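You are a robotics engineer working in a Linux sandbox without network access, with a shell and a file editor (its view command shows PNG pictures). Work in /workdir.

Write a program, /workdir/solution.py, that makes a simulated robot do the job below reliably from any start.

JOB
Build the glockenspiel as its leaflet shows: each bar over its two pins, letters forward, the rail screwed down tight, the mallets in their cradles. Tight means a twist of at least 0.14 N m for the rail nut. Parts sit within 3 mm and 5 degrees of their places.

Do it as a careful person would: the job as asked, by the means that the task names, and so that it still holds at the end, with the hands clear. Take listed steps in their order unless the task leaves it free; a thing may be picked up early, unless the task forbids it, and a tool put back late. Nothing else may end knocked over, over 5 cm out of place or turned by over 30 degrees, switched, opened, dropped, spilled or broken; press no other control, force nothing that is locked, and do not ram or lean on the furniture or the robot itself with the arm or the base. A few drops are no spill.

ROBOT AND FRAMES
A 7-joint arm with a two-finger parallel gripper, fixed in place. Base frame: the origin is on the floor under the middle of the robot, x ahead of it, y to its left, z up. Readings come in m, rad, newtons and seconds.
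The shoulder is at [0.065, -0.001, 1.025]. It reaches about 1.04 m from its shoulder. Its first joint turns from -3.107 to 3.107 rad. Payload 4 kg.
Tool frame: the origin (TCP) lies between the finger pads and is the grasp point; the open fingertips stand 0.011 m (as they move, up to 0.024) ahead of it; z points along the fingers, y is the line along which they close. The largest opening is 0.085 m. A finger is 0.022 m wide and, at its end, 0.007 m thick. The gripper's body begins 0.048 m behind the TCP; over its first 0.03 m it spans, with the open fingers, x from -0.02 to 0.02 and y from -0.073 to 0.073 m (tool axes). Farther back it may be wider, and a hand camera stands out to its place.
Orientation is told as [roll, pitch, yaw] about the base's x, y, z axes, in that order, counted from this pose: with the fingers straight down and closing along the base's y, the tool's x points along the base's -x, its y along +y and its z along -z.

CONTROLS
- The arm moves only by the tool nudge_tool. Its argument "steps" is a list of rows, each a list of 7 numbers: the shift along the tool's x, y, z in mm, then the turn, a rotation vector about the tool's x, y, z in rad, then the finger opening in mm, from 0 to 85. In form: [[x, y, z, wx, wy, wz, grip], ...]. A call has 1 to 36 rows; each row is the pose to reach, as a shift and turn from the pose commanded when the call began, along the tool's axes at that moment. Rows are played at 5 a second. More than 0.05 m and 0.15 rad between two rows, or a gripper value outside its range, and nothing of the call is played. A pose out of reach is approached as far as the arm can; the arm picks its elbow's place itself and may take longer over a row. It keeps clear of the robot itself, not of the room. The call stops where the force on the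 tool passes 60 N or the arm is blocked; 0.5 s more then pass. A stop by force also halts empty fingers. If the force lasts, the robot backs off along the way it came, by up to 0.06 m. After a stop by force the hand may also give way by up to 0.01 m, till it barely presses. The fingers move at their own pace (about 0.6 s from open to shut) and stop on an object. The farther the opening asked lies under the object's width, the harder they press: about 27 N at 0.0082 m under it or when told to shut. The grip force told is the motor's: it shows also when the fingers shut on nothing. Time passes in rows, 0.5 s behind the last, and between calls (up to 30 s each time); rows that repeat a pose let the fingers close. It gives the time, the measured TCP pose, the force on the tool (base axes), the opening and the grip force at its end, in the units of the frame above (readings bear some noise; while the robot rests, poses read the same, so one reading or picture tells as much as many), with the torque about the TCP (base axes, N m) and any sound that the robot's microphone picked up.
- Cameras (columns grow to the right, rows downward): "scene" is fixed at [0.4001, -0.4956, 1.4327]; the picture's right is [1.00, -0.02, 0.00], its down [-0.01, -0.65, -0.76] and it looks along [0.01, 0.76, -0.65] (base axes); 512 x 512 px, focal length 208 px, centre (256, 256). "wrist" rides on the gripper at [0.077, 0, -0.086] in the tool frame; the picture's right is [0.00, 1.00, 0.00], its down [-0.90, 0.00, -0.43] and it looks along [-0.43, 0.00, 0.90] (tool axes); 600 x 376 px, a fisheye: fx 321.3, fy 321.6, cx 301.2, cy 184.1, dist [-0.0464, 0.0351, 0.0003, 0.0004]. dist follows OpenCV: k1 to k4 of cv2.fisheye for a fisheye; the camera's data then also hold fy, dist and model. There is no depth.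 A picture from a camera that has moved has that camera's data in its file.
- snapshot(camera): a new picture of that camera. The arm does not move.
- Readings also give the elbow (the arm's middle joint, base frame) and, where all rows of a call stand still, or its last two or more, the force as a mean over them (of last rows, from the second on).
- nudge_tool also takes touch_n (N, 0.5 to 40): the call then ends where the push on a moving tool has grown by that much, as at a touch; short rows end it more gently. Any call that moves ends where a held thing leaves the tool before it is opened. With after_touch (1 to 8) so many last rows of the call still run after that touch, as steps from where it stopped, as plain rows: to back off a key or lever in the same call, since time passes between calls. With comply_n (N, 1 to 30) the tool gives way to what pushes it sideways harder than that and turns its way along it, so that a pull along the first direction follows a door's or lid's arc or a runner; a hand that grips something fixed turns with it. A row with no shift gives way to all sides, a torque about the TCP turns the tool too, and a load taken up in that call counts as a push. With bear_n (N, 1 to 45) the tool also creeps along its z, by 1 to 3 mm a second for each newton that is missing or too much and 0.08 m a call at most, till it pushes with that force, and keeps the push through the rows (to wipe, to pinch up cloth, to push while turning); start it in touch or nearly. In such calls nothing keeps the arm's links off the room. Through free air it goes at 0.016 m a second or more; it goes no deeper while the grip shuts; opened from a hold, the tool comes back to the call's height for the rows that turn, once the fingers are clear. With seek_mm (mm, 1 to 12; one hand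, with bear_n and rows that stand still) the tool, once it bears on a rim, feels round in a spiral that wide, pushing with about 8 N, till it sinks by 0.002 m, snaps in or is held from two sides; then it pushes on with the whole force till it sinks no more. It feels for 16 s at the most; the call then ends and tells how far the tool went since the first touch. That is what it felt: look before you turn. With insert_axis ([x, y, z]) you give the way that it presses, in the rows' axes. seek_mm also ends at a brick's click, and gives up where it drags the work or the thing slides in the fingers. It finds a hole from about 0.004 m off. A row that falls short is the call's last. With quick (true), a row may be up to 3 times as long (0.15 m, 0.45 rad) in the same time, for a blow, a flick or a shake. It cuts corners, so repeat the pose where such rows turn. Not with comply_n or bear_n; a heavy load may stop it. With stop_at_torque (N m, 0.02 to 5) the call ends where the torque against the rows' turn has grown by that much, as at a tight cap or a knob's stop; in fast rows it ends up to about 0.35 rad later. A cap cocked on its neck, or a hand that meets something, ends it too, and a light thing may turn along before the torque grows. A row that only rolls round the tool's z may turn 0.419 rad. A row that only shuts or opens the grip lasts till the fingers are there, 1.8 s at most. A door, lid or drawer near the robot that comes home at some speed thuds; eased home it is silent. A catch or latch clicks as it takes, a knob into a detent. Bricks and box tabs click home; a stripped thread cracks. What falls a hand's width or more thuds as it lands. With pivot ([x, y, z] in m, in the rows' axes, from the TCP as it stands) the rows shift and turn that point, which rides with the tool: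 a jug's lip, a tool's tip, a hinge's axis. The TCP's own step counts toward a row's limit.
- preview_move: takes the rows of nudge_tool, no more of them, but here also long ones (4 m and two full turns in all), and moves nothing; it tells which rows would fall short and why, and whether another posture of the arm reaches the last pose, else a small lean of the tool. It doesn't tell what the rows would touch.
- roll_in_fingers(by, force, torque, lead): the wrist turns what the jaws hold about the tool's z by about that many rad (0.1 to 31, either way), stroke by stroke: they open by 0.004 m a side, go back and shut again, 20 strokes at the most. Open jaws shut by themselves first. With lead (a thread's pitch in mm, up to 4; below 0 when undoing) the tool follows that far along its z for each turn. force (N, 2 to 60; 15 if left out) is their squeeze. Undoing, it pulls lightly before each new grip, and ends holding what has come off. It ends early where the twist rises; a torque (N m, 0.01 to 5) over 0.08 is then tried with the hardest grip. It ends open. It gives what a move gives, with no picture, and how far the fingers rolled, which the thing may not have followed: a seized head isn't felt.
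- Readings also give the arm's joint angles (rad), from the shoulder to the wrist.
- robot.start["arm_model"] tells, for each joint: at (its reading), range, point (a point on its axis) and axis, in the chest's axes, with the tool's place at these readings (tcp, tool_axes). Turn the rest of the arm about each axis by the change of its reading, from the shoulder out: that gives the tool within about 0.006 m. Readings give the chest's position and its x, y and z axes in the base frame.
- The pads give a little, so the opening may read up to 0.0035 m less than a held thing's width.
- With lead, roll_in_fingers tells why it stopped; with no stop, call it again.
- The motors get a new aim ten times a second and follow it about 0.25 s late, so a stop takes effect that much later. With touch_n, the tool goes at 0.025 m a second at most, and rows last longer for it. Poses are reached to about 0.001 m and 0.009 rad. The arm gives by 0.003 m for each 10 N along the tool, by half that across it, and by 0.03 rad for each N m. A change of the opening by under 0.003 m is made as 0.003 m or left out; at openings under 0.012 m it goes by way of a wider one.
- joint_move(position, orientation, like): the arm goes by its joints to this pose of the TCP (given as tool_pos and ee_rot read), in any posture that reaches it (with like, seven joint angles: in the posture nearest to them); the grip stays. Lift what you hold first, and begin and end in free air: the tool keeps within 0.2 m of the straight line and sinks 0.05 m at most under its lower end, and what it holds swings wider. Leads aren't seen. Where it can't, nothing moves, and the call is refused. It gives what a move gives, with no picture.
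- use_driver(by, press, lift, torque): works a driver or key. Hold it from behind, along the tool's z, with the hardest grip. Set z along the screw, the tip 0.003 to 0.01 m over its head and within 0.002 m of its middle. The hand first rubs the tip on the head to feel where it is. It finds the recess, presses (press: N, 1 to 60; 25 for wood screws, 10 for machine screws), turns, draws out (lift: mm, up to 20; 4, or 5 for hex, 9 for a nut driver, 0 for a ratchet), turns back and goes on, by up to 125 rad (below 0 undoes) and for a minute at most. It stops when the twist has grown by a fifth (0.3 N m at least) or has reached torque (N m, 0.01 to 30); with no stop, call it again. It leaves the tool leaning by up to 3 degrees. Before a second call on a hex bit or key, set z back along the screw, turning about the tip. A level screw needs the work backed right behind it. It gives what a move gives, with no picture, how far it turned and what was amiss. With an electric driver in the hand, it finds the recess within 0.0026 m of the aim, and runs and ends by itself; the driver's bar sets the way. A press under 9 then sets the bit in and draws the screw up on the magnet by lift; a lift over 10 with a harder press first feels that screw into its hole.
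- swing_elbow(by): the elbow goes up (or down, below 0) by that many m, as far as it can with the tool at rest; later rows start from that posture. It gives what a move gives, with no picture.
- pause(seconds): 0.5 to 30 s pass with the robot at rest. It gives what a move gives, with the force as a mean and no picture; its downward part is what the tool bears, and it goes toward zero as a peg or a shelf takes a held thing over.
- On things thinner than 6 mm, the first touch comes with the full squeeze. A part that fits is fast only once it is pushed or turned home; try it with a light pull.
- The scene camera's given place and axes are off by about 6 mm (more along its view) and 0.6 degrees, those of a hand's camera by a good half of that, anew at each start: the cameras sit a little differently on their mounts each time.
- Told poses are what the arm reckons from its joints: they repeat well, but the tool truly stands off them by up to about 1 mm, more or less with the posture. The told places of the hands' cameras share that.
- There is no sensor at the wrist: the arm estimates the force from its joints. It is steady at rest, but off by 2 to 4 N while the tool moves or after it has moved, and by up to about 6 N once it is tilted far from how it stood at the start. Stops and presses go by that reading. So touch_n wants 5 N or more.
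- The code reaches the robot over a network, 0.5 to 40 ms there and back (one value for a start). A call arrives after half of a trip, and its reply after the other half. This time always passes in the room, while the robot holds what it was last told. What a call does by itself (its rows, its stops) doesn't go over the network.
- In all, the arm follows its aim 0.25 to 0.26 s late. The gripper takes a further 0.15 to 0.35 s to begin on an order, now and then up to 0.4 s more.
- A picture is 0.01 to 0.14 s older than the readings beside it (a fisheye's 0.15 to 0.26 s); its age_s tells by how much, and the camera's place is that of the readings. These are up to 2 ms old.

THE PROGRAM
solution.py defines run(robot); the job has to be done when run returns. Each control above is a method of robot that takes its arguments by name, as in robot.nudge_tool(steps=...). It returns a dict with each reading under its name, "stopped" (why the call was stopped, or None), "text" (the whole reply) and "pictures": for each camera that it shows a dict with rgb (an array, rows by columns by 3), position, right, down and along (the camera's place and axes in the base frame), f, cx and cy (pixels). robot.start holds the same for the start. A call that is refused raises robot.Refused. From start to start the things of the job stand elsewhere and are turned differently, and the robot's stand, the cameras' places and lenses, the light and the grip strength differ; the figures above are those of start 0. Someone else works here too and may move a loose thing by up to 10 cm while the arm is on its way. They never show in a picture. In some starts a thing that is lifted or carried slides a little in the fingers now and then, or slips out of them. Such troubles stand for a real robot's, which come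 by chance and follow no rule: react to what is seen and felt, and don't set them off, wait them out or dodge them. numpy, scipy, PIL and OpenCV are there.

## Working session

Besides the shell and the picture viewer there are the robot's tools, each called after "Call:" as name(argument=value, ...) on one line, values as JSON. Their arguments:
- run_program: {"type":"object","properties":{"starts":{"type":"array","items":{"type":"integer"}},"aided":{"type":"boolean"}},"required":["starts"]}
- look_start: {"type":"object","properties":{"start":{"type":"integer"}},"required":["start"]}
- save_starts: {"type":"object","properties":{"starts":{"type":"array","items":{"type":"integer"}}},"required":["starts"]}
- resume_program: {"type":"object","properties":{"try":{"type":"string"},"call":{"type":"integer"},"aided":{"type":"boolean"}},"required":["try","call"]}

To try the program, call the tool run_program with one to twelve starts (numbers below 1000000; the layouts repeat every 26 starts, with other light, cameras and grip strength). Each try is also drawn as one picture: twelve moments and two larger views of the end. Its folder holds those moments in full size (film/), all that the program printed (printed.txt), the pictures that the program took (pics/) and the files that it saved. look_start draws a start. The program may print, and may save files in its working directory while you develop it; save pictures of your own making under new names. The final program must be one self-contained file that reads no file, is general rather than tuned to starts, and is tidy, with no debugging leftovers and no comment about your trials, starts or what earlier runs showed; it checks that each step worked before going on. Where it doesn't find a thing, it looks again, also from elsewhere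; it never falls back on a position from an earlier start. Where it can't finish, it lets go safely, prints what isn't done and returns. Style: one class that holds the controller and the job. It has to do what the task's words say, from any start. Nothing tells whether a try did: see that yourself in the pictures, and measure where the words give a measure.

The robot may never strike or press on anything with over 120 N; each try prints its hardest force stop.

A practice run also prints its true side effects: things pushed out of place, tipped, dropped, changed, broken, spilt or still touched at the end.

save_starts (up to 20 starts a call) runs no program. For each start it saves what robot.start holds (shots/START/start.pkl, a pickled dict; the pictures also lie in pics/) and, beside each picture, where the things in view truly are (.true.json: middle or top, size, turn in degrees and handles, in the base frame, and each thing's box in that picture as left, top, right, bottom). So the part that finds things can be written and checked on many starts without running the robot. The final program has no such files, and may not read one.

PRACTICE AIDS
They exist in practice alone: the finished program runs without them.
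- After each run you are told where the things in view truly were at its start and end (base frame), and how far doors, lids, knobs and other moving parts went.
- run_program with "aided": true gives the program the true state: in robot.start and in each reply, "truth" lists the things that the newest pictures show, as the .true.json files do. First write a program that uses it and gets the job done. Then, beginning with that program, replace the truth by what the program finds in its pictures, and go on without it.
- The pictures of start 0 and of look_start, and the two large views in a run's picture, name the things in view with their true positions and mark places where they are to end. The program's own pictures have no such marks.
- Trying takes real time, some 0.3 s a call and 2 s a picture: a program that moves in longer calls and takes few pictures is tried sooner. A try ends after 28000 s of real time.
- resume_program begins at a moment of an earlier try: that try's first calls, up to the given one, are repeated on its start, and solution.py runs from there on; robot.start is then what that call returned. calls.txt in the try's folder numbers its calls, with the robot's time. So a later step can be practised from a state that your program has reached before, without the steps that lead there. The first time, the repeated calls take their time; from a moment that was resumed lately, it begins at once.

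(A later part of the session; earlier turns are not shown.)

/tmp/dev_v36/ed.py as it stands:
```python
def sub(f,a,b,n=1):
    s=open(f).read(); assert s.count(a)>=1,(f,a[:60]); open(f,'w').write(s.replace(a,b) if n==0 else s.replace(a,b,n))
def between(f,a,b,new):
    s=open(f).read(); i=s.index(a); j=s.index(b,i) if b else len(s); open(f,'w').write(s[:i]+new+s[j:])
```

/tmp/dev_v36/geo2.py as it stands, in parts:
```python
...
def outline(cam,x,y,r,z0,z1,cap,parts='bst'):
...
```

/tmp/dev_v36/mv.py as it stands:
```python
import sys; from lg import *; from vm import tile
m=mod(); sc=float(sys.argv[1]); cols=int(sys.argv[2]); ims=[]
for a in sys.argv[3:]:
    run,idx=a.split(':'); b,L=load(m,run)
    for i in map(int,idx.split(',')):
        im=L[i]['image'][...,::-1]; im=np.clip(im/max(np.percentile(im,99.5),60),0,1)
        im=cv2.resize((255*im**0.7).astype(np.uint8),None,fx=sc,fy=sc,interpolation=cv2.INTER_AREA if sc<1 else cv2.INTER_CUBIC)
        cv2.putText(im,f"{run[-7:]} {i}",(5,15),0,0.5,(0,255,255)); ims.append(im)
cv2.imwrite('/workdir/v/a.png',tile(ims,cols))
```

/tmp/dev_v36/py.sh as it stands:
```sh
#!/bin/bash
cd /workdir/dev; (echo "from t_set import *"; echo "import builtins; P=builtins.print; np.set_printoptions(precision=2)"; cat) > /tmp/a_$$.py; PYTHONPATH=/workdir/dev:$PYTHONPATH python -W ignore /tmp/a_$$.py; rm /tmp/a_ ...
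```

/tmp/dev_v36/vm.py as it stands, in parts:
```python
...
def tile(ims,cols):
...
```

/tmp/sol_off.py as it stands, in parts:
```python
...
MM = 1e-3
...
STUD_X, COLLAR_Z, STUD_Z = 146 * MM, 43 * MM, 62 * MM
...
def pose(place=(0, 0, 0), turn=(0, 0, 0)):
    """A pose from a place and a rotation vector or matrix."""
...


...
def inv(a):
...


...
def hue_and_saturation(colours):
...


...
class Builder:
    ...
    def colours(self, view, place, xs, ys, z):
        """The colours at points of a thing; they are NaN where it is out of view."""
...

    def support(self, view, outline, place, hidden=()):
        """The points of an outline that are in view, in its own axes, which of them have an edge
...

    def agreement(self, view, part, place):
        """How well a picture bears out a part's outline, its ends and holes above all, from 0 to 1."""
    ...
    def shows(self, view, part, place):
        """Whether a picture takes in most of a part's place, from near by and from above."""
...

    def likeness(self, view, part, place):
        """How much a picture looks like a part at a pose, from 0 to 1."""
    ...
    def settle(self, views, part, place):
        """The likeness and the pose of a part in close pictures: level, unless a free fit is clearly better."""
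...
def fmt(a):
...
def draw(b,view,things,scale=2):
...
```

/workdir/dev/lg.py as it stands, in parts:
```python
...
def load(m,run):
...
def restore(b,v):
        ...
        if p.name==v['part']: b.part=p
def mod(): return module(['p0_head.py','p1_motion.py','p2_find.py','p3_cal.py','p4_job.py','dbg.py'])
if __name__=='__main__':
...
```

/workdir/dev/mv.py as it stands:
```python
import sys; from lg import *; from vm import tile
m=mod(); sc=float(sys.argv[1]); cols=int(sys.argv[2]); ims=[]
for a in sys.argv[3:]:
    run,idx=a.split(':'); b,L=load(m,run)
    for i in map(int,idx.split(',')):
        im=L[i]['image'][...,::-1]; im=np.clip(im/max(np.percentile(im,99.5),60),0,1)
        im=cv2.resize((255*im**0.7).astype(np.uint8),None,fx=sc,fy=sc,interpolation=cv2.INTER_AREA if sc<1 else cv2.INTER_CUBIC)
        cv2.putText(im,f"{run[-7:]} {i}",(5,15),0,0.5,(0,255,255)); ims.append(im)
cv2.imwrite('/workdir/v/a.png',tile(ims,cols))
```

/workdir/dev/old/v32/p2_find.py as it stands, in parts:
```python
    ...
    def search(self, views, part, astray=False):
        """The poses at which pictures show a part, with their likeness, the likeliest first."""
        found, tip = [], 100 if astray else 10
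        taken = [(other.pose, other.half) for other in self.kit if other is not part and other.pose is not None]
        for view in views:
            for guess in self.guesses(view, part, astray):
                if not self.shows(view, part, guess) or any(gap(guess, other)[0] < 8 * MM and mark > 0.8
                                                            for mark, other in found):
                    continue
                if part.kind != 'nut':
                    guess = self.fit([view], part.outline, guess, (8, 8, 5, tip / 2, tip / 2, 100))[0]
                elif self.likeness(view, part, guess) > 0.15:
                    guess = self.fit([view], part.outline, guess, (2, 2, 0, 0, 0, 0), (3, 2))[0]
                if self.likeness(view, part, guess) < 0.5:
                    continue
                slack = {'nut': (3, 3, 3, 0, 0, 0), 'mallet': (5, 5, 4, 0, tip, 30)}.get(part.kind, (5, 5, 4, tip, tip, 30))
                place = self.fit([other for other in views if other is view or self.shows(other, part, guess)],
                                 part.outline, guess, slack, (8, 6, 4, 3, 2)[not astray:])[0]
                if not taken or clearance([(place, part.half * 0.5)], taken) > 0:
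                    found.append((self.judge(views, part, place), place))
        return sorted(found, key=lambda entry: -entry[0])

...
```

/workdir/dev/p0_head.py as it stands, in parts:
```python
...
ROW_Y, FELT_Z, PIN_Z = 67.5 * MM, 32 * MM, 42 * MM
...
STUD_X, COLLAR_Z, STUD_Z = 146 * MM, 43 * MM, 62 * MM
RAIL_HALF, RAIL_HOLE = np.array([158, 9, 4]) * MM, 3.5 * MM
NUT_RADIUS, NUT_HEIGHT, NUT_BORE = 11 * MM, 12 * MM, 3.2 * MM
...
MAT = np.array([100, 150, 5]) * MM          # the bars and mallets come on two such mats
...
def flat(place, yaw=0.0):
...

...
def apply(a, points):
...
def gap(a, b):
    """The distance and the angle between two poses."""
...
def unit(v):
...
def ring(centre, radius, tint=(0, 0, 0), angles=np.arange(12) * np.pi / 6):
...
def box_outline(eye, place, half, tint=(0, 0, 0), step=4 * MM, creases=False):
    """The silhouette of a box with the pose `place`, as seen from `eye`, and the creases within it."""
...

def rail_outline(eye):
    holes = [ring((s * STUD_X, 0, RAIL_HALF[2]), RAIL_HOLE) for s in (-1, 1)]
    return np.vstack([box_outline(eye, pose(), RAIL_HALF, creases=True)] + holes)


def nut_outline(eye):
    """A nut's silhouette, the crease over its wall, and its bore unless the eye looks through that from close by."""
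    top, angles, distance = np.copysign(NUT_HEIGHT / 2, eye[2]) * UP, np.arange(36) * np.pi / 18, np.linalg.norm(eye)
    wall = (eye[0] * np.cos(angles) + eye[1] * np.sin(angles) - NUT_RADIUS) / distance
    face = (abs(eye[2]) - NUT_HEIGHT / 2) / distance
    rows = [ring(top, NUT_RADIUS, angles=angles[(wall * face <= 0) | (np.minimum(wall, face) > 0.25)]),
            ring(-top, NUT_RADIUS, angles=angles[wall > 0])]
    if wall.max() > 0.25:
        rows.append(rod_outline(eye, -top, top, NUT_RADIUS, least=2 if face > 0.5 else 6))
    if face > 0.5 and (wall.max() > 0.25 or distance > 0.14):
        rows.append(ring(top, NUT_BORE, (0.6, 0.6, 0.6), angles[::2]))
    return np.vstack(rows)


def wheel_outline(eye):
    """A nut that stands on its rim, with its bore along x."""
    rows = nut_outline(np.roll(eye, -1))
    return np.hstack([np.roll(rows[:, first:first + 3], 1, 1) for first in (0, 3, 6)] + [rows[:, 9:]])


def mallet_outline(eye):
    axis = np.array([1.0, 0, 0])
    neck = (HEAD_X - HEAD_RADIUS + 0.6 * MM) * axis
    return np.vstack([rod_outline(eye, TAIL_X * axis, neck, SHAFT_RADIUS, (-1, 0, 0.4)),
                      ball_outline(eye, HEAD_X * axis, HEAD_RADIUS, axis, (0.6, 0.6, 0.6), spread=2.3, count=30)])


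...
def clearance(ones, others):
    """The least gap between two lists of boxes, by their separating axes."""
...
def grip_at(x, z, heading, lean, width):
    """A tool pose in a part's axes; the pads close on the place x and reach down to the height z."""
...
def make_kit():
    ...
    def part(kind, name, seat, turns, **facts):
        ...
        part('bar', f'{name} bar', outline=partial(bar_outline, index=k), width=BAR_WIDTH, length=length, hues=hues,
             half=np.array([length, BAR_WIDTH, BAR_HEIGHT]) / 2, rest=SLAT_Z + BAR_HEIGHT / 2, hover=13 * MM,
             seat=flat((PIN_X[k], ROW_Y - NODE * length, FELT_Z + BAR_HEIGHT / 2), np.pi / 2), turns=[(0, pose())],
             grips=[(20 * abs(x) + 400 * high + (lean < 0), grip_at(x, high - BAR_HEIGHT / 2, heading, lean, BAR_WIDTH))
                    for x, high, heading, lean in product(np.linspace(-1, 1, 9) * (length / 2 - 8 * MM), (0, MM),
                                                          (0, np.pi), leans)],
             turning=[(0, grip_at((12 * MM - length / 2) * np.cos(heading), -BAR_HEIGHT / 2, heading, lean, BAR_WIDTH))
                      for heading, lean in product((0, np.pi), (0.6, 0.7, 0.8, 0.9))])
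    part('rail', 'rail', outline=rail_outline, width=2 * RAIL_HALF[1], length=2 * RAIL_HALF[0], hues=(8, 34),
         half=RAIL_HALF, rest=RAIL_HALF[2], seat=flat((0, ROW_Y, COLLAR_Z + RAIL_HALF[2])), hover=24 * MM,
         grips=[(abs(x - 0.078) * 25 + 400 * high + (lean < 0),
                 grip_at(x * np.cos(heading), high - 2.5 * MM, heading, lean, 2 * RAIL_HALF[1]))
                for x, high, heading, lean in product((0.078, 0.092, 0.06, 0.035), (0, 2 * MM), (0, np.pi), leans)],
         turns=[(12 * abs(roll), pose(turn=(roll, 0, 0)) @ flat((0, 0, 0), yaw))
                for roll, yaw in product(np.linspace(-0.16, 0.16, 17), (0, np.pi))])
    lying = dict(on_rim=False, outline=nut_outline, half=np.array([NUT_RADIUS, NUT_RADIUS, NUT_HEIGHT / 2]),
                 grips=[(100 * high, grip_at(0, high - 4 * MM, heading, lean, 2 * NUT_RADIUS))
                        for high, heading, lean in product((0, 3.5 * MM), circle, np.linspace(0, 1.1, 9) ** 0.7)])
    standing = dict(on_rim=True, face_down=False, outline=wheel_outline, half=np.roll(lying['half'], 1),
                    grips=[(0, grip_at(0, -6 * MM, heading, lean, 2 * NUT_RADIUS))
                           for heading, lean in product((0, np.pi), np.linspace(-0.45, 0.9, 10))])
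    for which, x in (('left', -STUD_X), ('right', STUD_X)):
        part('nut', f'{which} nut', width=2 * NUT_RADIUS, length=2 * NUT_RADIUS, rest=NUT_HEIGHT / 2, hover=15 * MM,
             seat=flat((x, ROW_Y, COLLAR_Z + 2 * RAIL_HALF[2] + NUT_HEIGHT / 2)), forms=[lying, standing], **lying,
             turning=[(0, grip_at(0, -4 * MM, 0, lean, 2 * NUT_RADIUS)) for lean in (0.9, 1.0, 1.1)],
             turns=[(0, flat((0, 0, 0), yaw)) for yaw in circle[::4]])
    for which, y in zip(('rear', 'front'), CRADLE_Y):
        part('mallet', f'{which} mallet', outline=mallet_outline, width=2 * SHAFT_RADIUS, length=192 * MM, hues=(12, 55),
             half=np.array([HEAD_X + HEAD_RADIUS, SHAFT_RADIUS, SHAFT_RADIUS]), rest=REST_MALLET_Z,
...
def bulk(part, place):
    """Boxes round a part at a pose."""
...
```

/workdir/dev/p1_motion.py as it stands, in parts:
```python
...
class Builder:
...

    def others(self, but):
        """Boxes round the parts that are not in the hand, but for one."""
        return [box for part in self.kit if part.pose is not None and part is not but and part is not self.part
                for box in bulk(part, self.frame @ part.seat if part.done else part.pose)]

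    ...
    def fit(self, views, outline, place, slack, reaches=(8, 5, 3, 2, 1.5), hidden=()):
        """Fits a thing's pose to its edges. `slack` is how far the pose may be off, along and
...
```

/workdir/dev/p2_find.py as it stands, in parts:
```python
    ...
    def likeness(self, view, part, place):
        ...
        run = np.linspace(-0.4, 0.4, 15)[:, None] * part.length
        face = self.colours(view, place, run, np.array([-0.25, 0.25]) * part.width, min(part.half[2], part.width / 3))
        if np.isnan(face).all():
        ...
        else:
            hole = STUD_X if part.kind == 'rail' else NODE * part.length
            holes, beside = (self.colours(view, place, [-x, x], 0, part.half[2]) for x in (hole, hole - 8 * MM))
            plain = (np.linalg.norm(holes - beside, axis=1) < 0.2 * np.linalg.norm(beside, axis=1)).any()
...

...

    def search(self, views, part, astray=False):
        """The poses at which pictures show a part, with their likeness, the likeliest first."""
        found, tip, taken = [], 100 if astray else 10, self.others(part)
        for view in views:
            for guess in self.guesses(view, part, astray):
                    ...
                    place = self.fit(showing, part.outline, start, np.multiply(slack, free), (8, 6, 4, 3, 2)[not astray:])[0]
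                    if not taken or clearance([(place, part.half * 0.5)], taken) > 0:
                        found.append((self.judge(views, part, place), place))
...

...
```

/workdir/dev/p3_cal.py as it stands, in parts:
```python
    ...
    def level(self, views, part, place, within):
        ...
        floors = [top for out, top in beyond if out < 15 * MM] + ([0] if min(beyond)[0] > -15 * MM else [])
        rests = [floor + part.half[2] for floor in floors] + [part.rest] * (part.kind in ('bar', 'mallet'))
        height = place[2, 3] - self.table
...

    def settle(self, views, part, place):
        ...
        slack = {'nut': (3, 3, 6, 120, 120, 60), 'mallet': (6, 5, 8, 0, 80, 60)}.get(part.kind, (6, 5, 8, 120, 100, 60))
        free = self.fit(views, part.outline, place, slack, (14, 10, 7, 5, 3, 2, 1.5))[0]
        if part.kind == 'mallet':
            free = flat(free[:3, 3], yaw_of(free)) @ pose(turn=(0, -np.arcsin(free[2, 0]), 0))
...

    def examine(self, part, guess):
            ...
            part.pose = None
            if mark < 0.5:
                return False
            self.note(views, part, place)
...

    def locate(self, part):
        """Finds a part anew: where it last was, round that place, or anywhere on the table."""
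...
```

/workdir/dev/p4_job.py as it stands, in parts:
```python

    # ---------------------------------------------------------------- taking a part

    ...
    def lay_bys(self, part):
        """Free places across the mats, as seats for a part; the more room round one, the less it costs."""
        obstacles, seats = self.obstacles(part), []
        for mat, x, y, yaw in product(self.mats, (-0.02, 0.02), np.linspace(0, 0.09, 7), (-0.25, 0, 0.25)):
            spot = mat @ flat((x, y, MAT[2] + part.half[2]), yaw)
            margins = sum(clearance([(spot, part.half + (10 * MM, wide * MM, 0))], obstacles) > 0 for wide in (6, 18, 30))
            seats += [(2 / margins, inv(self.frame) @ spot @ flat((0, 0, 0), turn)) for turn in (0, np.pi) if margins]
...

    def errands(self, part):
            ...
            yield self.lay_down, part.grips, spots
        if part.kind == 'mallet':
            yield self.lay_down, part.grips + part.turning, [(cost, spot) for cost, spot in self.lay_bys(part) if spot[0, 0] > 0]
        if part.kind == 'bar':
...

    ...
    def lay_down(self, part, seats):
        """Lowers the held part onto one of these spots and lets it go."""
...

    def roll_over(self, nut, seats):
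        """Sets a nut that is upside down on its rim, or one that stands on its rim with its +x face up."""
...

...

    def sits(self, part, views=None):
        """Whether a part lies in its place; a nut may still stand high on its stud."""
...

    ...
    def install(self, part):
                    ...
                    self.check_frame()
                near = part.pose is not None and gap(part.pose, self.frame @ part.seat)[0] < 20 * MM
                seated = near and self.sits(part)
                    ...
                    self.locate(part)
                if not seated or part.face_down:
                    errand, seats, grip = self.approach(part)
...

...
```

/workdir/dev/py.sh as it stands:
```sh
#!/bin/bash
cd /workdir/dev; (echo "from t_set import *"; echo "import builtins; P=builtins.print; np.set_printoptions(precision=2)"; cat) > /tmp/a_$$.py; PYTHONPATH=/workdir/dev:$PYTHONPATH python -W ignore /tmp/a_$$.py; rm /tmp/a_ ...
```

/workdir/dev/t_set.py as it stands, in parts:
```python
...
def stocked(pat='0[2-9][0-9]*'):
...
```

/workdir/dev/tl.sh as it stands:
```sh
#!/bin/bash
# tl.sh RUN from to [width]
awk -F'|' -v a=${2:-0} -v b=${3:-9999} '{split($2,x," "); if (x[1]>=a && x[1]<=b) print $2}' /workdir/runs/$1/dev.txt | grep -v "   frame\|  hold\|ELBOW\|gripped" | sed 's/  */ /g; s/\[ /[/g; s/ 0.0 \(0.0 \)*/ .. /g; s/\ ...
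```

```bash
cd /workdir/dev; ./tl.sh 049_start49 54 99 130; ./tl.sh 049_start51 59 99 130; ./tl.sh 049_start47 130 185 150; python mv.py 1 3 049_start49:55,57,58 049_start51:60,62,63
```

```text
54 rail seen put [-19 -172 4. ] [0 0. 172] 0.96 tool [57 -182 57] [180 -0.23 -7.49] 0.031000000000000003
54 The rail: TEST DROP.
57 rail examined [7.79 -1.07 47] [18 -0.04 154] [0.12 0.36 0.35]
83 rail examined [-303 -106 -4.74] [-54 0.61 176] [0.12 0.24]
96 rail examined [17 -6.14 43] [19 -0.17 154] [0.16 0.22 0.21]
99 rail examined [37 -15 44] [19 -0.4 154] [0.16 0.16 0.31]
99 Stopped: the rail is not to be seen.
99 Not done: rail, left nut, right nut, rear mallet, front mallet.
59 rail seen put [-18 -157 4. ] [0. 0 -171] 1.0 tool [58 -146 57] [179 0.11 8.66] 0.031000000000000003
59 The rail: TEST DROP.
62 rail examined [-11 -78 40] [-14 -10 93] [0.03 0.18]
98 rail examined [-19 -75 38] [53 -8.58 87] [0.18 0.13 0.1 ]
98 Stopped: the rail is not to be seen.
98 Not done: rail, left nut, right nut, rear mallet, front mallet.
130 front mallet seen put [-315 127 19 ] [0. 0 -2.38] 0.96 tool [-276 126 70] [180 0.11 -2.24] 0.02
130 The front mallet: TEST DROP.
133 front mallet examined [31 -65 32] [0. 1.77 -179] [0.04 0.29 0.16]
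139 front mallet examined [1.76 -100 19 ] [0 0 0.05] [0.27 0.3 0. ]
142 front mallet examined [-3.73 -91 19 ] [0 0 -0.26] [0.19 0.19 0.34]
155 front mallet examined [-4.93 -91 26] [0 0.26 -0.31] [0.05 0.78 0.79]
158 front mallet examined [4.19 -66 19 ] [0. 0 0.1] [0.18 0.78 0.78]
159 front mallet seen put [-1.12 -65 19 ] [0. 0 0.15] 0.77 tool [44 -66 69] [179 -0.11 -0.12] 0.02
161 sink 15 [-0.61 0.77 15] [0 -0.47 -0.07] stopped in row 4: the force on the tool 
163 sink 15 [0.51 2.84 16] [-0.02 0.29 0.09] stopped in row 4: the force on the tool 
166 sink 15 [-0.08 -0.05 16] [0.53 -0.41 -0.34] stopped in row 5: the force on the tool 
169 sink 15 [0.38 -1.08 16] [0.18 -0.09 -0.06] stopped in row 4: the force on the tool 
169 The front mallet: it does not go onto its place.
173 front mallet examined [-1.63 -66 27] [0. 0.65 -0.19] [0.86]
174 front mallet seen put [-1.25 -66 27] [0. 0.65 0. ] 0.75 tool [38 -66 77] [-179 0.69 -0.14] 0.02
176 sink 14 [0.63 0.74 14] [0.06 -0.49 0.13] stopped in row 6: the force on the tool 
178 sink 16 [-0.1 0.11 17] [0.28 -0.26 -0.1 ] stopped in row 5: the force on the tool 
182 sink 16 [-0.36 0.47 18] [0.02 0.29 0.53] stopped in row 5: the force on the tool 
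184 sink 15 [0.01 0.71 16] [0.19 -0.27 -0.41] stopped in row 4: the force on the tool 
184 The front mallet: it does not go onto its place.
```

View /workdir/v/a.png

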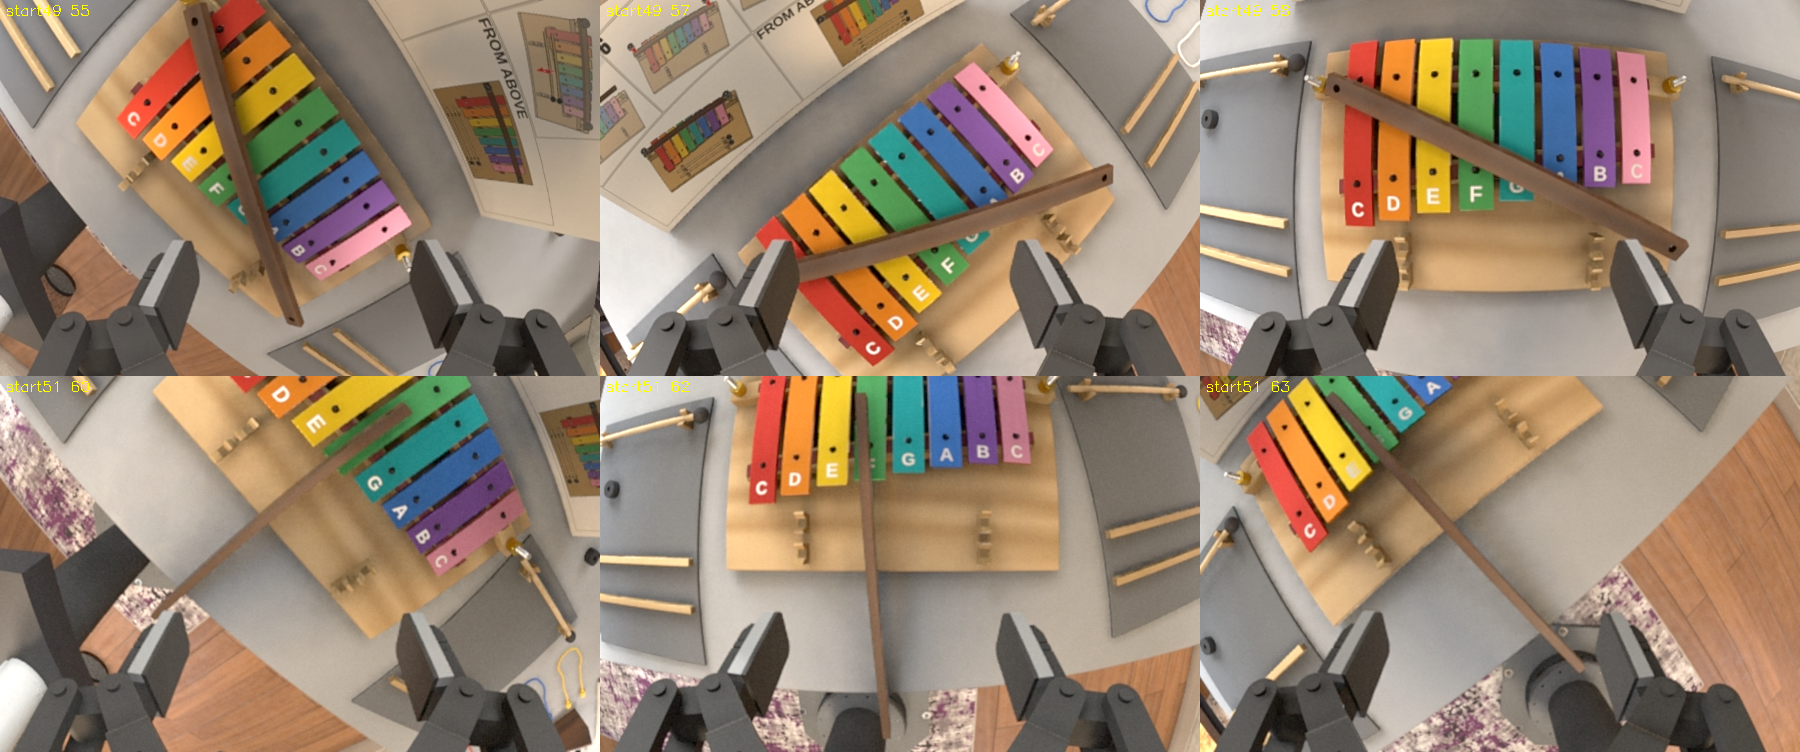

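```bash
cd /workdir/runs; for r in 0[2-4]*; do f=$r/dev.txt; [ -f $f ] || f=$r/printed.txt; x=$(grep -hE "left the tool|slipped out" $f | grep -E "The " | sed 's/.*The \([a-z ]*\):.*/\1/' | tr '\n' ','); [ -n "$x" ] && echo -n "${r/_start/:} $x  "; done; echo; for r in 04[1-9]* 036* 035*; do f=$r/dev.txt; [ -f $f ] && grep -l "glockenspiel is built" $f; done | wc -l; cat 049_start46/printed.txt | head; grep -i -B1 -A3 "left the tool" 049_start46/calls.txt | cut -c1-250 | head
```

```text
020:2 blue bar,purple bar,  023:1 blue bar,  023:4 green bar,pink bar,pink bar,  023:6 orange bar,right nut,  026:3 red bar,  026:4 teal bar,  032:19 red bar,purple bar,  032:25 teal bar,  032:4 left nut,  032:6 teal bar,  033:25 teal bar,  035:11 purple bar,purple bar,purple bar,  035:12 green bar,pink bar,  035:6 pink bar,  036:12 red bar,blue bar,purple bar,  036:14 red bar,red bar,red bar,blue bar,purple bar,  036:19 teal bar,  041:19 teal bar,  041:42 right nut,  041:52 orange bar,left nut,  046:46 orange bar,  046:48 yellow bar,  046:49 red bar,red bar,orange bar,green bar,rail,  049:46 purple bar,  
16
left []
```

```bash
cd /workdir/dev; ./py.sh <<'E'
from vm import tile
m.print=lambda *a:None
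b,L=load(m,'049_start49'); restore(b,L[55]); p=b.kit[8]
V=L[55:58]
g=b.frame@pose(np.array([7.79,-1.07,47])*MM,Rotation.from_euler('xyz',[18,0,154],degrees=True).as_matrix())
ims=[]
for r in (0,-0.3,-0.6):
    mark,pl=b.settle(V,p,g@pose(turn=(r,0,0))); P(round(mark,2),fmt(inv(b.frame)@pl))
for v in L[55:59]:
    pts,found,cw=b.support(v,p.outline,pl)
    holes, beside = (b.colours(v, pl, [-x, x], 0, p.half[2]) for x in (STUD_X, STUD_X - 8 * MM))
    P(b.shows(v,p,pl),round(b.likeness(v,p,pl),2),round(b.agreement(v,p,pl),2),round(found.mean(),2),[np.round(found[cw&(s*pts[:,0]>0)].mean(),2) for s in (1,-1)],np.linalg.norm(holes - beside, axis=1)/np.linalg.norm(beside, axis=1), m.hue_and_saturation(b.colours(v,pl,np.linspace(-.1,.1,9),0,0.004)))
    ims.append(draw(b,v,[(p.outline,pl)],1.5))
cv2.imwrite('/workdir/v/a.png',tile(ims,2))
E
```

```text
0.38 [ 7.83 -1.09 47.22] [ 18.58  -0.03 154.59]
0.35 [ 7.81 -1.08 47.18] [ 18.28  -0.01 154.59]
0.96 [ 7.78 -1.38 44.79] [-27.6    0.03 154.64]
True 0.99 0.99 0.98 [np.float64(1.0), np.float64(1.0)] [0.72 0.83] [21.52  0.52]
True 0.99 0.99 0.98 [np.float64(1.0), np.float64(1.0)] [0.85 0.81] [23.23  0.51]
True 1.0 1.0 1.0 [np.float64(nan), np.float64(1.0)] [0.86  nan] [24.74  0.5 ]
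True 0.95 0.95 0.95 [np.float64(0.95), np.float64(1.0)] [0.85 0.91] [23.82  0.49]
```

View /workdir/v/a.png

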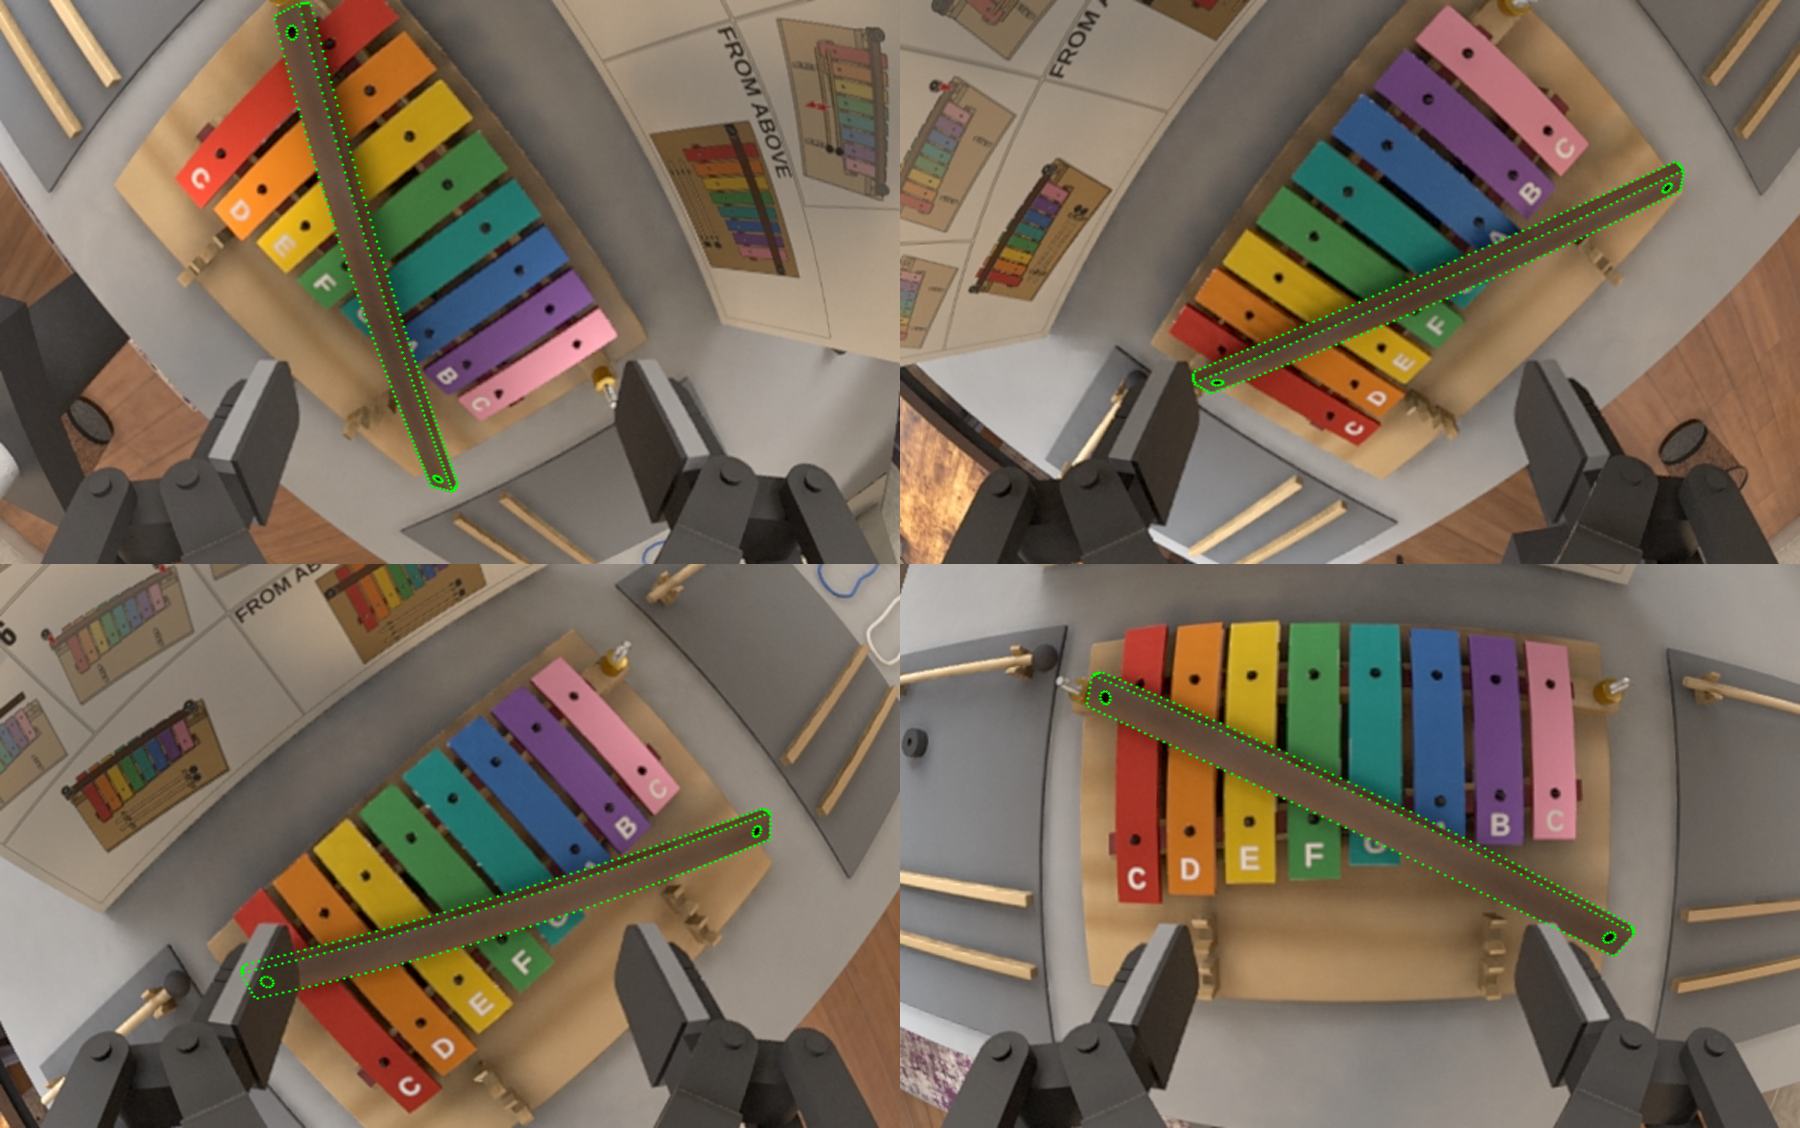

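```bash
cd /workdir/dev; sed -i 's/on_rim/on_edge/g' p?_*.py t_roll.txt t_wheel.txt; python - <<'E'
from ed import *
between('p0_head.py','def wheel_outline','def mallet_outline','''def turned_outline(outline, order, eye):
    """The outline of a thing that stands on its edge, with its axes in another order."""
    rows = outline(eye[np.argsort(order)])
    return np.hstack([rows[:, first:first + 3][:, order] for first in (0, 3, 6)] + [rows[:, 9:]])


''')
between('p0_head.py','def rail_outline','def nut_outline','''def rail_outline(eye):
    holes = [ring((s * STUD_X, 0, np.copysign(RAIL_HALF[2], eye[2])), RAIL_HOLE) for s in (-1, 1)]
    return np.vstack([box_outline(eye, pose(), RAIL_HALF, creases=True)] + holes * bool(abs(unit(eye)[2]) > 0.4))


''')
between('p0_head.py',"    part('rail', 'rail'","    for which, x in (('left'",'''    lying = dict(on_edge=False, outline=rail_outline, half=RAIL_HALF, width=2 * RAIL_HALF[1],
                 grips=[(abs(x - 0.078) * 25 + 400 * high + (lean < 0),
                         grip_at(x * np.cos(heading), high - 2.5 * MM, heading, lean, 2 * RAIL_HALF[1]))
                        for x, high, heading, lean in product((0.078, 0.092, 0.06, 0.035), (0, 2 * MM), (0, np.pi), leans)])
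    standing = dict(on_edge=True, outline=partial(turned_outline, rail_outline, [0, 2, 1]), half=RAIL_HALF[[0, 2, 1]],
                    width=2 * RAIL_HALF[2],
                    grips=[(abs(x - 0.078) * 25, grip_at(x * np.cos(heading), 0, heading, lean, 2 * RAIL_HALF[2]))
                           for x, heading, lean in product((0.078, 0.092, 0.06), (0, np.pi), leans)])
    part('rail', 'rail', length=2 * RAIL_HALF[0], hues=(8, 34), rest=RAIL_HALF[2], hover=24 * MM,
         seat=flat((0, ROW_Y, COLLAR_Z + RAIL_HALF[2])), forms=[lying, standing], **lying,
         turns=[(12 * abs(roll), pose(turn=(roll, 0, 0)) @ flat((0, 0, 0), yaw))
                for roll, yaw in product(np.linspace(-0.16, 0.16, 17), (0, np.pi))])
    lying = dict(on_edge=False, outline=nut_outline, half=np.array([NUT_RADIUS, NUT_RADIUS, NUT_HEIGHT / 2]),
                 grips=[(100 * high, grip_at(0, high - 4 * MM, heading, lean, 2 * NUT_RADIUS))
                        for high, heading, lean in product((0, 3.5 * MM), circle, np.linspace(0, 1.1, 9) ** 0.7)])
    standing = dict(on_edge=True, face_down=False, outline=partial(turned_outline, nut_outline, [2, 0, 1]),
                    half=lying['half'][[2, 0, 1]],
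                    grips=[(0, grip_at(0, -6 * MM, heading, lean, 2 * NUT_RADIUS))
                           for heading, lean in product((0, np.pi), np.linspace(-0.45, 0.9, 10))])
''')
sub('p2_find.py',"""        if part.on_edge:
            angles = np.arange(12)""","""        if part.kind == 'nut' and part.on_edge:
            angles = np.arange(12)""")
sub('p2_find.py',"np.array([-0.25, 0.25]) * part.width, min(part.half[2], part.width / 3))","np.array([-0.25, 0.25]) * part.width, 0)")
sub('p2_find.py',"""        else:
            hole = STUD_X""","""        elif part.on_edge or abs(unit(apply(inv(place), view['camera'][:3, 3]))[2]) < 0.4:
            plain = False
        else:
            hole = STUD_X""")
sub('p2_find.py',"""                if part.on_edge:
                    guess = self.fit""","""                if part.kind == 'nut' and part.on_edge:
                    guess = self.fit""")
sub('p2_find.py',"""        found, tip, taken = [], 100 if astray else 10, self.others(part)
""","""        found, tip = [], 100 if astray else 10
""")
sub('p2_find.py',"if not taken or clearance([(place, part.half * 0.5)], taken) > 0:","if self.vacant(part, place):")
sub('p2_find.py',"""    def search(self""",'''    def vacant(self, part, place):
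        """Whether a pose for a part is not that of another part, or inside one."""
        ends = np.array([[-1], [1]]) * part.half * (1, 0, 0) * (part.kind != 'nut')
        twins = [self.place_of(other) for other in self.kit
                 if other.kind == part.kind and other is not part and other.pose is not None]
        if any(np.abs(apply(twin, ends) - apply(place, ends))[:, :2].max() < 8 * MM for twin in twins if part.kind != 'bar'):
            return False
        return all(clearance([(place, part.half * 0.5)], [box]) > 0 for box in self.others(part))

    def search(self''')
sub('p1_motion.py',"""    def others(self, but):""","""    def place_of(self, part):
        return self.frame @ part.seat if part.done else part.pose

    def others(self, but):""")
sub('p1_motion.py',"bulk(part, self.frame @ part.seat if part.done else part.pose)]","bulk(part, self.place_of(part))]")
sub('p3_cal.py',"""[part.rest] * (part.kind in ('bar', 'mallet'))""","""[part.rest] * (part.kind in ('bar', 'mallet') and beyond[0][0] > 0)""")
sub('p3_cal.py',"""        free = self.fit(views, part.outline, place, slack, (14, 10, 7, 5, 3, 2, 1.5))[0]
""","""        fits = [self.fit(views, part.outline, place @ pose(turn=(roll, 0, 0)), slack, (14, 10, 7, 5, 3, 2, 1.5))
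                for roll in ((0, -0.6, 0.6) if part.kind in ('bar', 'rail') else (0,))]
        free = max(fits, key=lambda fit: fit[1] + 0.02 * (fit is fits[0]))[0]
""")
sub('p3_cal.py',"""            if mark < 0.5:
                return False""","""            if mark < 0.5 or not self.vacant(part, place):
                return False""")
sub('p4_job.py',"""        for mat, x, y, yaw in product(self.mats, (-0.02, 0.02), np.linspace(0, 0.09, 7), (-0.25, 0, 0.25)):
            spot = mat @ flat((x, y, MAT[2] + part.half[2]), yaw)
""","""        if part.kind == 'rail':
            spots = [self.frame @ flat((x, y, part.half[2])) for x, y in product((-0.02, 0, 0.02), (-0.15, -0.135))]
        else:
            spots = [mat @ flat((x, y, MAT[2] + part.half[2]), yaw)
                     for mat, x, y, yaw in product(self.mats, (-0.02, 0.02), np.linspace(0, 0.09, 7), (-0.25, 0, 0.25))]
        for spot in spots:
""")
sub('p4_job.py','''"""Free places across the mats, as seats for a part; the more room round one, the less it costs."""''','''"""Free places across the mats or before the frame, as seats; the more room round one, the less it costs."""''')
sub('p4_job.py',"""        if part.kind == 'mallet':
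            yield self.lay_down""","""        if part.kind == 'rail':
            rolls = (-0.7, 0.7) if part.on_edge else (0,)
            yield (self.roll_over if part.on_edge else self.lay_down, part.grips,
                   [(cost, spot @ pose(turn=(roll, 0, 0))) for (cost, spot), roll in product(self.lay_bys(part), rolls)])
        if part.kind == 'mallet':
            yield self.lay_down""")
between('p4_job.py','    def roll_over','    # ------','''    def roll_over(self, part, seats):
        """Sets a nut that is upside down on its rim, or lays flat what stands on its edge, a nut with its +x face up."""
        self.lay_down(part, seats)
        ahead = -part.pose[:3, 2] if part.kind == 'nut' else part.pose[:3, 0]
        vars(part).update(part.forms[not part.on_edge], pose=flat(part.pose[:3, 3], np.arctan2(ahead[1], ahead[0])))

''')
between('p4_job.py',"                near = part.pose is not None","                if not seated or part.face_down","""                seated = self.near_seat(part) and self.sits(part)
                if not seated and (attempt or part.pose is None or self.near_seat(part) or part.face_down
                                   or part.kind == 'nut'):
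                    self.locate(part)
                    seated = self.near_seat(part) and self.sits(part)
""")
sub('p4_job.py',"""    def sits(self""","""    def near_seat(self, part):
        return part.pose is not None and not part.on_edge and any(
            np.all(np.less(gap(part.pose, self.frame @ seat), (20 * MM, 0.5))) for _, seat in part.seats)

    def sits(self""")
E
cat t_exam.txt t_wheel.txt | head -60
```

```text
import re
OUT=[]; m.print=lambda *a:OUT.append(a)
for run in [os.path.basename(r) for r in sorted(glob.glob('/workdir/runs/'+os.environ['R'])) if os.path.exists(r+'/log.pkl')]:
    try: b,L=load(m,run)
    except Exception: continue
    for l in open(f'/workdir/runs/{run}/dev.txt'):
        if 'examined' not in l: continue
        i=int(l.split('|')[1].split()[0]); name=l.split('|')[1].split(' ',1)[1].split(' examined')[0]
        x=np.array(re.findall(r'-?\d+\.?\d*',l.split('examined')[1]),float)
        V=[v for v in L[max(0,i-2):i+1] if 'examine' in v['tags'][:4]]
        if not V: continue
        restore(b,V[-1]); p=[q for q in b.kit if q.name==name][0]; g=p.pose
        if g is None: continue
        found=[b.settle(V,p,g)]
        if found[0][0]<0.75: found+=[b.settle(V,p,pl) for _,pl in b.search(V,p,astray=True)[:2]]
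        mark,pl=max(found,key=lambda e:e[0]); q=(inv(b.frame)@pl)[:3,3]*1e3
        T=[np.array(t['centre']) for v in V for t in v['truth'] or [] if 'centre' in t and p.kind in t['name']]
        e=lambda q:min([np.linalg.norm(t-apply(b.frame,q/1e3)) for t in T],default=9)*1e3
        if np.linalg.norm(q-x[:3])>2 and max(mark,x[6:].max())>0.5 or (mark<0.6)!=(x[6:].max()<0.6): P(run,i,name,'new',q,round(mark,2),f'e{e(q):.0f}','old',x[:3],x[6:].max(),f'e{e(x[:3]):.0f}')
import time
np.set_printoptions(precision=1)
m.print=lambda *a:None
for run,i0,n in eval(os.environ['C']):
    b,L=load(m,run); V=L[i0:i0+n]; restore(b,V[-1]); p=b.kit[9]; vars(p).update(p.forms[1])
    T=[t for v in V for t in v['truth'] if 'nut' in t['name'] and t.get('tilt',0)>60]
    t0=time.time(); f=b.search(V,p,astray=True); out=[]
    for mark,pl in f:
        if all(gap(pl,o)[0]>0.012 for _,o in out): out.append((mark,pl))
    P(run,i0,V[0]['tags'][1:3],'%.0fs'%(time.time()-t0),'true',np.round(apply(inv(b.frame),T[-1]['centre'])*1e3) if T else None,*[f"| {mk:.2f} {np.round((inv(b.frame)@pl)[:3,3]*1e3)}" for mk,pl in out[:3]],end=' ')
    if out and n==3: s=b.settle(V,p,out[0][1]); P('settle %.2f'%s[0],m.fmt(inv(b.frame)@s[1]),end='')
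    P()
```

```bash
cd /workdir/dev; ./py.sh <<'E'
import time
m.print=lambda *a:None
for run,name,idx in (('049_start51','rail',((63,3),(60,3),(66,10))),('049_start49','rail',((58,3),(55,3))),('049_start47','front mallet',((131,3),(134,3),(137,3),(153,3)))):
  b,L=load(m,run); p=[q for q in b.kit if q.name==name][0]
  for i,n in idx:
    V=L[i:i+n]; restore(b,V[-1]); 
    for form in p.forms:
        vars(p).update(form); t=time.time()
        f=b.search(V,p,astray=True)
        P(run,i,V[0]['tags'][1],p.on_edge,'%.0fs'%(time.time()-t),[(round(float(a),2),fmt(inv(b.frame)@c)) for a,c in f[:1]],end=' ')
        if f and n==3: s=b.settle(V,p,f[0][1]); P('settle %.2f'%s[0],fmt(inv(b.frame)@s[1]),end='')
        P()
E
python mv.py 1 3 049_start47:131,132,133,137,138,139
```

```text
049_start51 63 sweeps False 8s [(0.07, '[-29.68  72.87   9.6 ] [-8.69 13.37 92.91]')] settle 0.06 [-29.05  73.6   13.19] [10.29 14.26 93.03]
049_start51 63 sweeps True 9s [(0.56, '[ -12.74 -122.74   28.9 ] [  0.13 -10.79  93.  ]')] settle 0.56 [ -12.72 -122.74   28.9 ] [  0.16 -10.8   93.  ]
049_start51 60 close_views False 5s [(0.08, '[-11.92 -61.99  39.93] [-15.2   -4.34  91.94]')] settle 0.07 [-12.51 -78.19  41.24] [-60.32  -8.07  92.51]
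049_start51 60 close_views True 7s [(0.64, '[ -12.97 -122.69   28.96] [ -0.5  -10.86  92.98]')] settle 0.63 [ -12.96 -122.68   28.95] [ -0.5  -10.86  92.98]
049_start51 66 survey False 19s [(0.17, '[ -11.74 -118.94   31.73] [ 26.4   17.75 107.86]')] 
049_start51 66 survey True 21s [(0.55, '[253.52 -66.88  -0.43] [   7.12    8.27 -165.49]')] 
049_start49 58 sweeps False 6s [(0.34, '[175.96 249.71  13.15] [ 23.54   4.79 173.36]')] settle 0.00 [174.28 291.31 -63.57] [  52.63  -19.2  -175.7 ]
049_start49 58 sweeps True 5s [(0.64, '[ -8.68 178.93 -17.64] [  5.07   3.33 176.16]')] settle 0.21 [-16.62 182.11 -14.11] [-18.65  11.05 173.56]
049_start49 55 close_views False 7s [(0.39, '[ 7.76 -1.09 47.16] [ 16.73  -0.05 154.59]')] settle 0.96 [ 7.77 -1.38 44.78] [-27.59   0.03 154.64]
049_start49 55 close_views True 7s [(0.56, '[126.49 167.46   9.62] [-18.71  -0.46 177.21]')] settle 0.57 [129.07 167.18  10.  ] [-18.59   0.31 176.88]
049_start47 131 close_views False 11s [(0.41, '[ 32.78 -64.99  33.45] [   0.04    1.45 -179.85]')] Traceback (most recent call last):
  File "/tmp/a_11471.py", line 13, in <module>
    if f and n==3: s=b.settle(V,p,f[0][1]); P('settle %.2f'%s[0],fmt(inv(b.frame)@s[1]),end='')
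                     ~~~~~~~~^^^^^^^^^^^^^
  File "/tmp/sol_off.py", line 1063, in settle
    level = self.level(views, part, free, (20 if part.kind == 'nut' else 8) * MM)
  File "/tmp/sol_off.py", line 1046, in level
    rests = [floor + part.half[2] for floor in floors] + [part.rest] * (part.kind in ('bar', 'mallet') and beyond[0][0] > 0)
                                                         ~~~~~~~~~~~~^~~~~~~~~~~~~~~~~~~~~~~~~~~~~~~~~~~~~~~~~~~~~~~~~~~~~~~
TypeError: can't multiply sequence by non-int of type 'numpy.bool'
```

View /workdir/v/a.png

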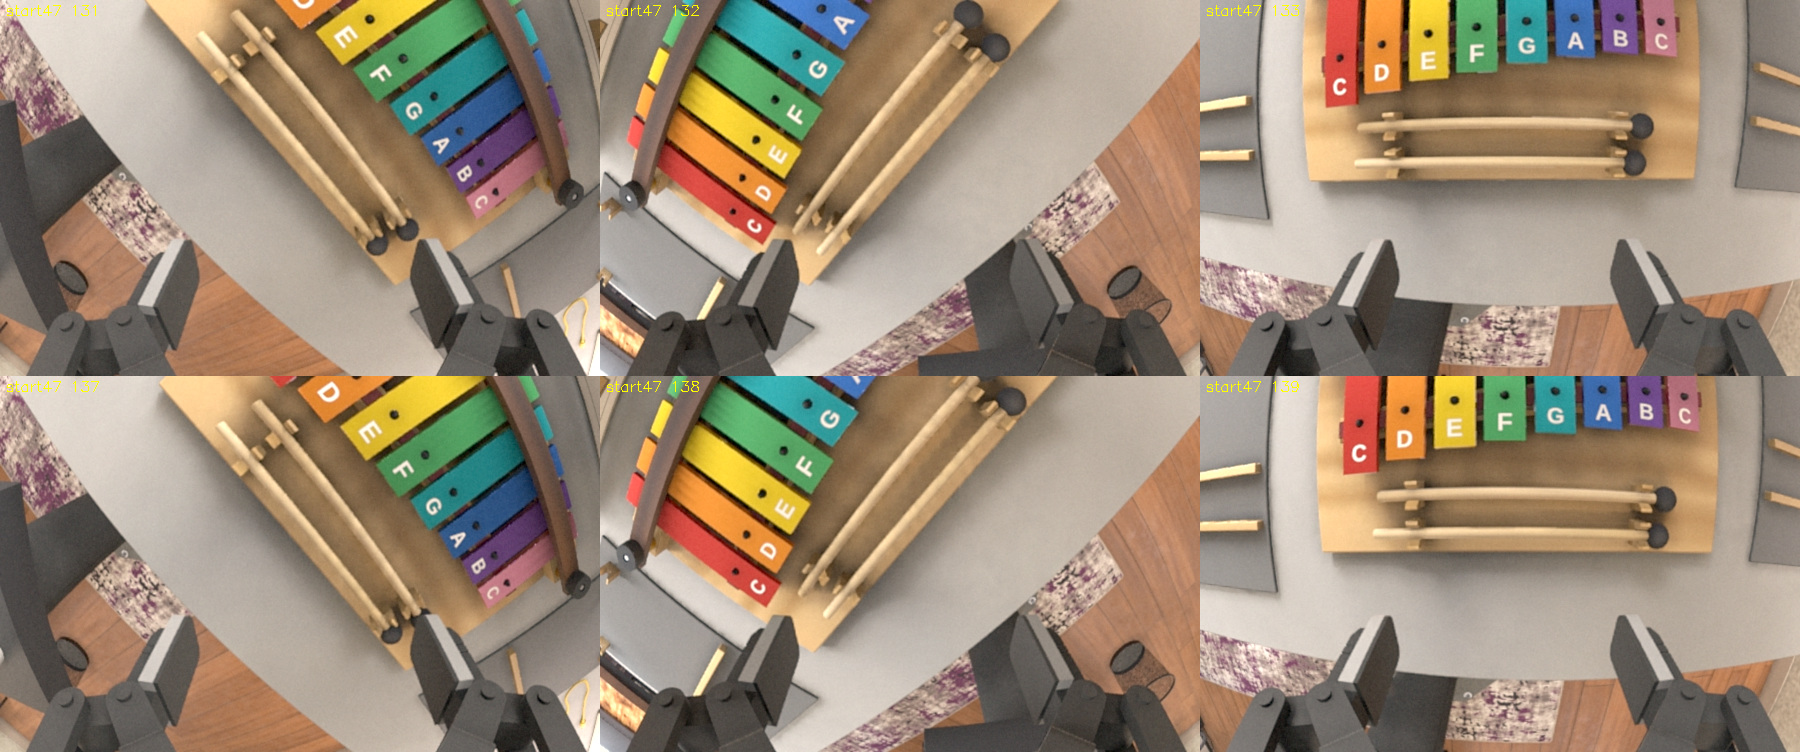

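```bash
cd /workdir/dev; python - <<'E'
from ed import *
sub('p3_cal.py',"""        rests = [floor + part.half[2] for floor in floors] + [part.rest] * (part.kind in ('bar', 'mallet') and beyond[0][0] > 0)
""","""        rests = [floor + part.half[2] for floor in floors]
        if part.kind in ('bar', 'mallet') and beyond[0][0] > 0:
            rests.append(part.rest)
""")
E
./py.sh <<'E'
from vm import tile
m.print=lambda *a:None
b,L=load(m,'049_start51'); restore(b,L[60]); p=b.kit[8]; vars(p).update(p.forms[1])
pl=b.frame@pose(np.array([-12.96,-122.68,28.95])*MM,Rotation.from_euler('xyz',[-0.5,-10.86,92.98],degrees=True).as_matrix())
ims=[]
for v in L[60:66]:
    pts,found,cw=b.support(v,p.outline,pl)
    P(b.shows(v,p,pl),round(b.likeness(v,p,pl),2),round(b.agreement(v,p,pl),2),round(found.mean(),2),[(int((cw&(s*pts[:,0]>0)).sum()),float(np.round(found[cw&(s*pts[:,0]>0)].mean(),2))) for s in (1,-1)], m.hue_and_saturation(b.colours(v,pl,np.linspace(-.1,.1,9),0,0.004)))
    ims.append(draw(b,v,[(p.outline,pl)],1.5))
cv2.imwrite('/workdir/v/a.png',tile(ims[:4],2))
H=[]
for run,b,L in stocked():
    p=b.kit[8]
    if p.pose is None: continue
    H.append(np.median([m.hue_and_saturation(b.colours(v,p.pose,np.linspace(-.1,.1,9),0,0)) for v in L[7:17] if b.shows(v,p,p.pose)],0))
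P(np.array(H).T)
E
```

```text
True 0.98 0.98 0.94 [(12, 1.0), (0, nan)] [22.61  0.52]
True 1.0 1.0 0.99 [(12, 1.0), (0, nan)] [23.01  0.56]
True 0.0 0.0 0.9 [(6, 1.0), (6, 1.0)] [22.75  0.53]
True 0.0 0.0 0.86 [(6, 1.0), (6, 1.0)] [24.53  0.58]
True 0.99 0.99 0.97 [(12, 1.0), (0, nan)] [23.99  0.53]
True 0.99 0.99 0.98 [(12, 1.0), (0, nan)] [23.65  0.55]
[[20.87 22.51 22.41 20.29 21.43 21.17 20.41 21.64 18.94 22.59 22.04 21.14 18.09 22.29 22.91 24.68 21.36 22.24 20.14 22.22 20.98 21.22 23.11 19.68 23.68 24.07]
 [ 0.46  0.5   0.51  0.4   0.42  0.43  0.43  0.43  0.47  0.46  0.48  0.47  0.45  0.49  0.45  0.48  0.39  0.48  0.43  0.49  0.45  0.49  0.5   0.38  0.52  0.5 ]]
```

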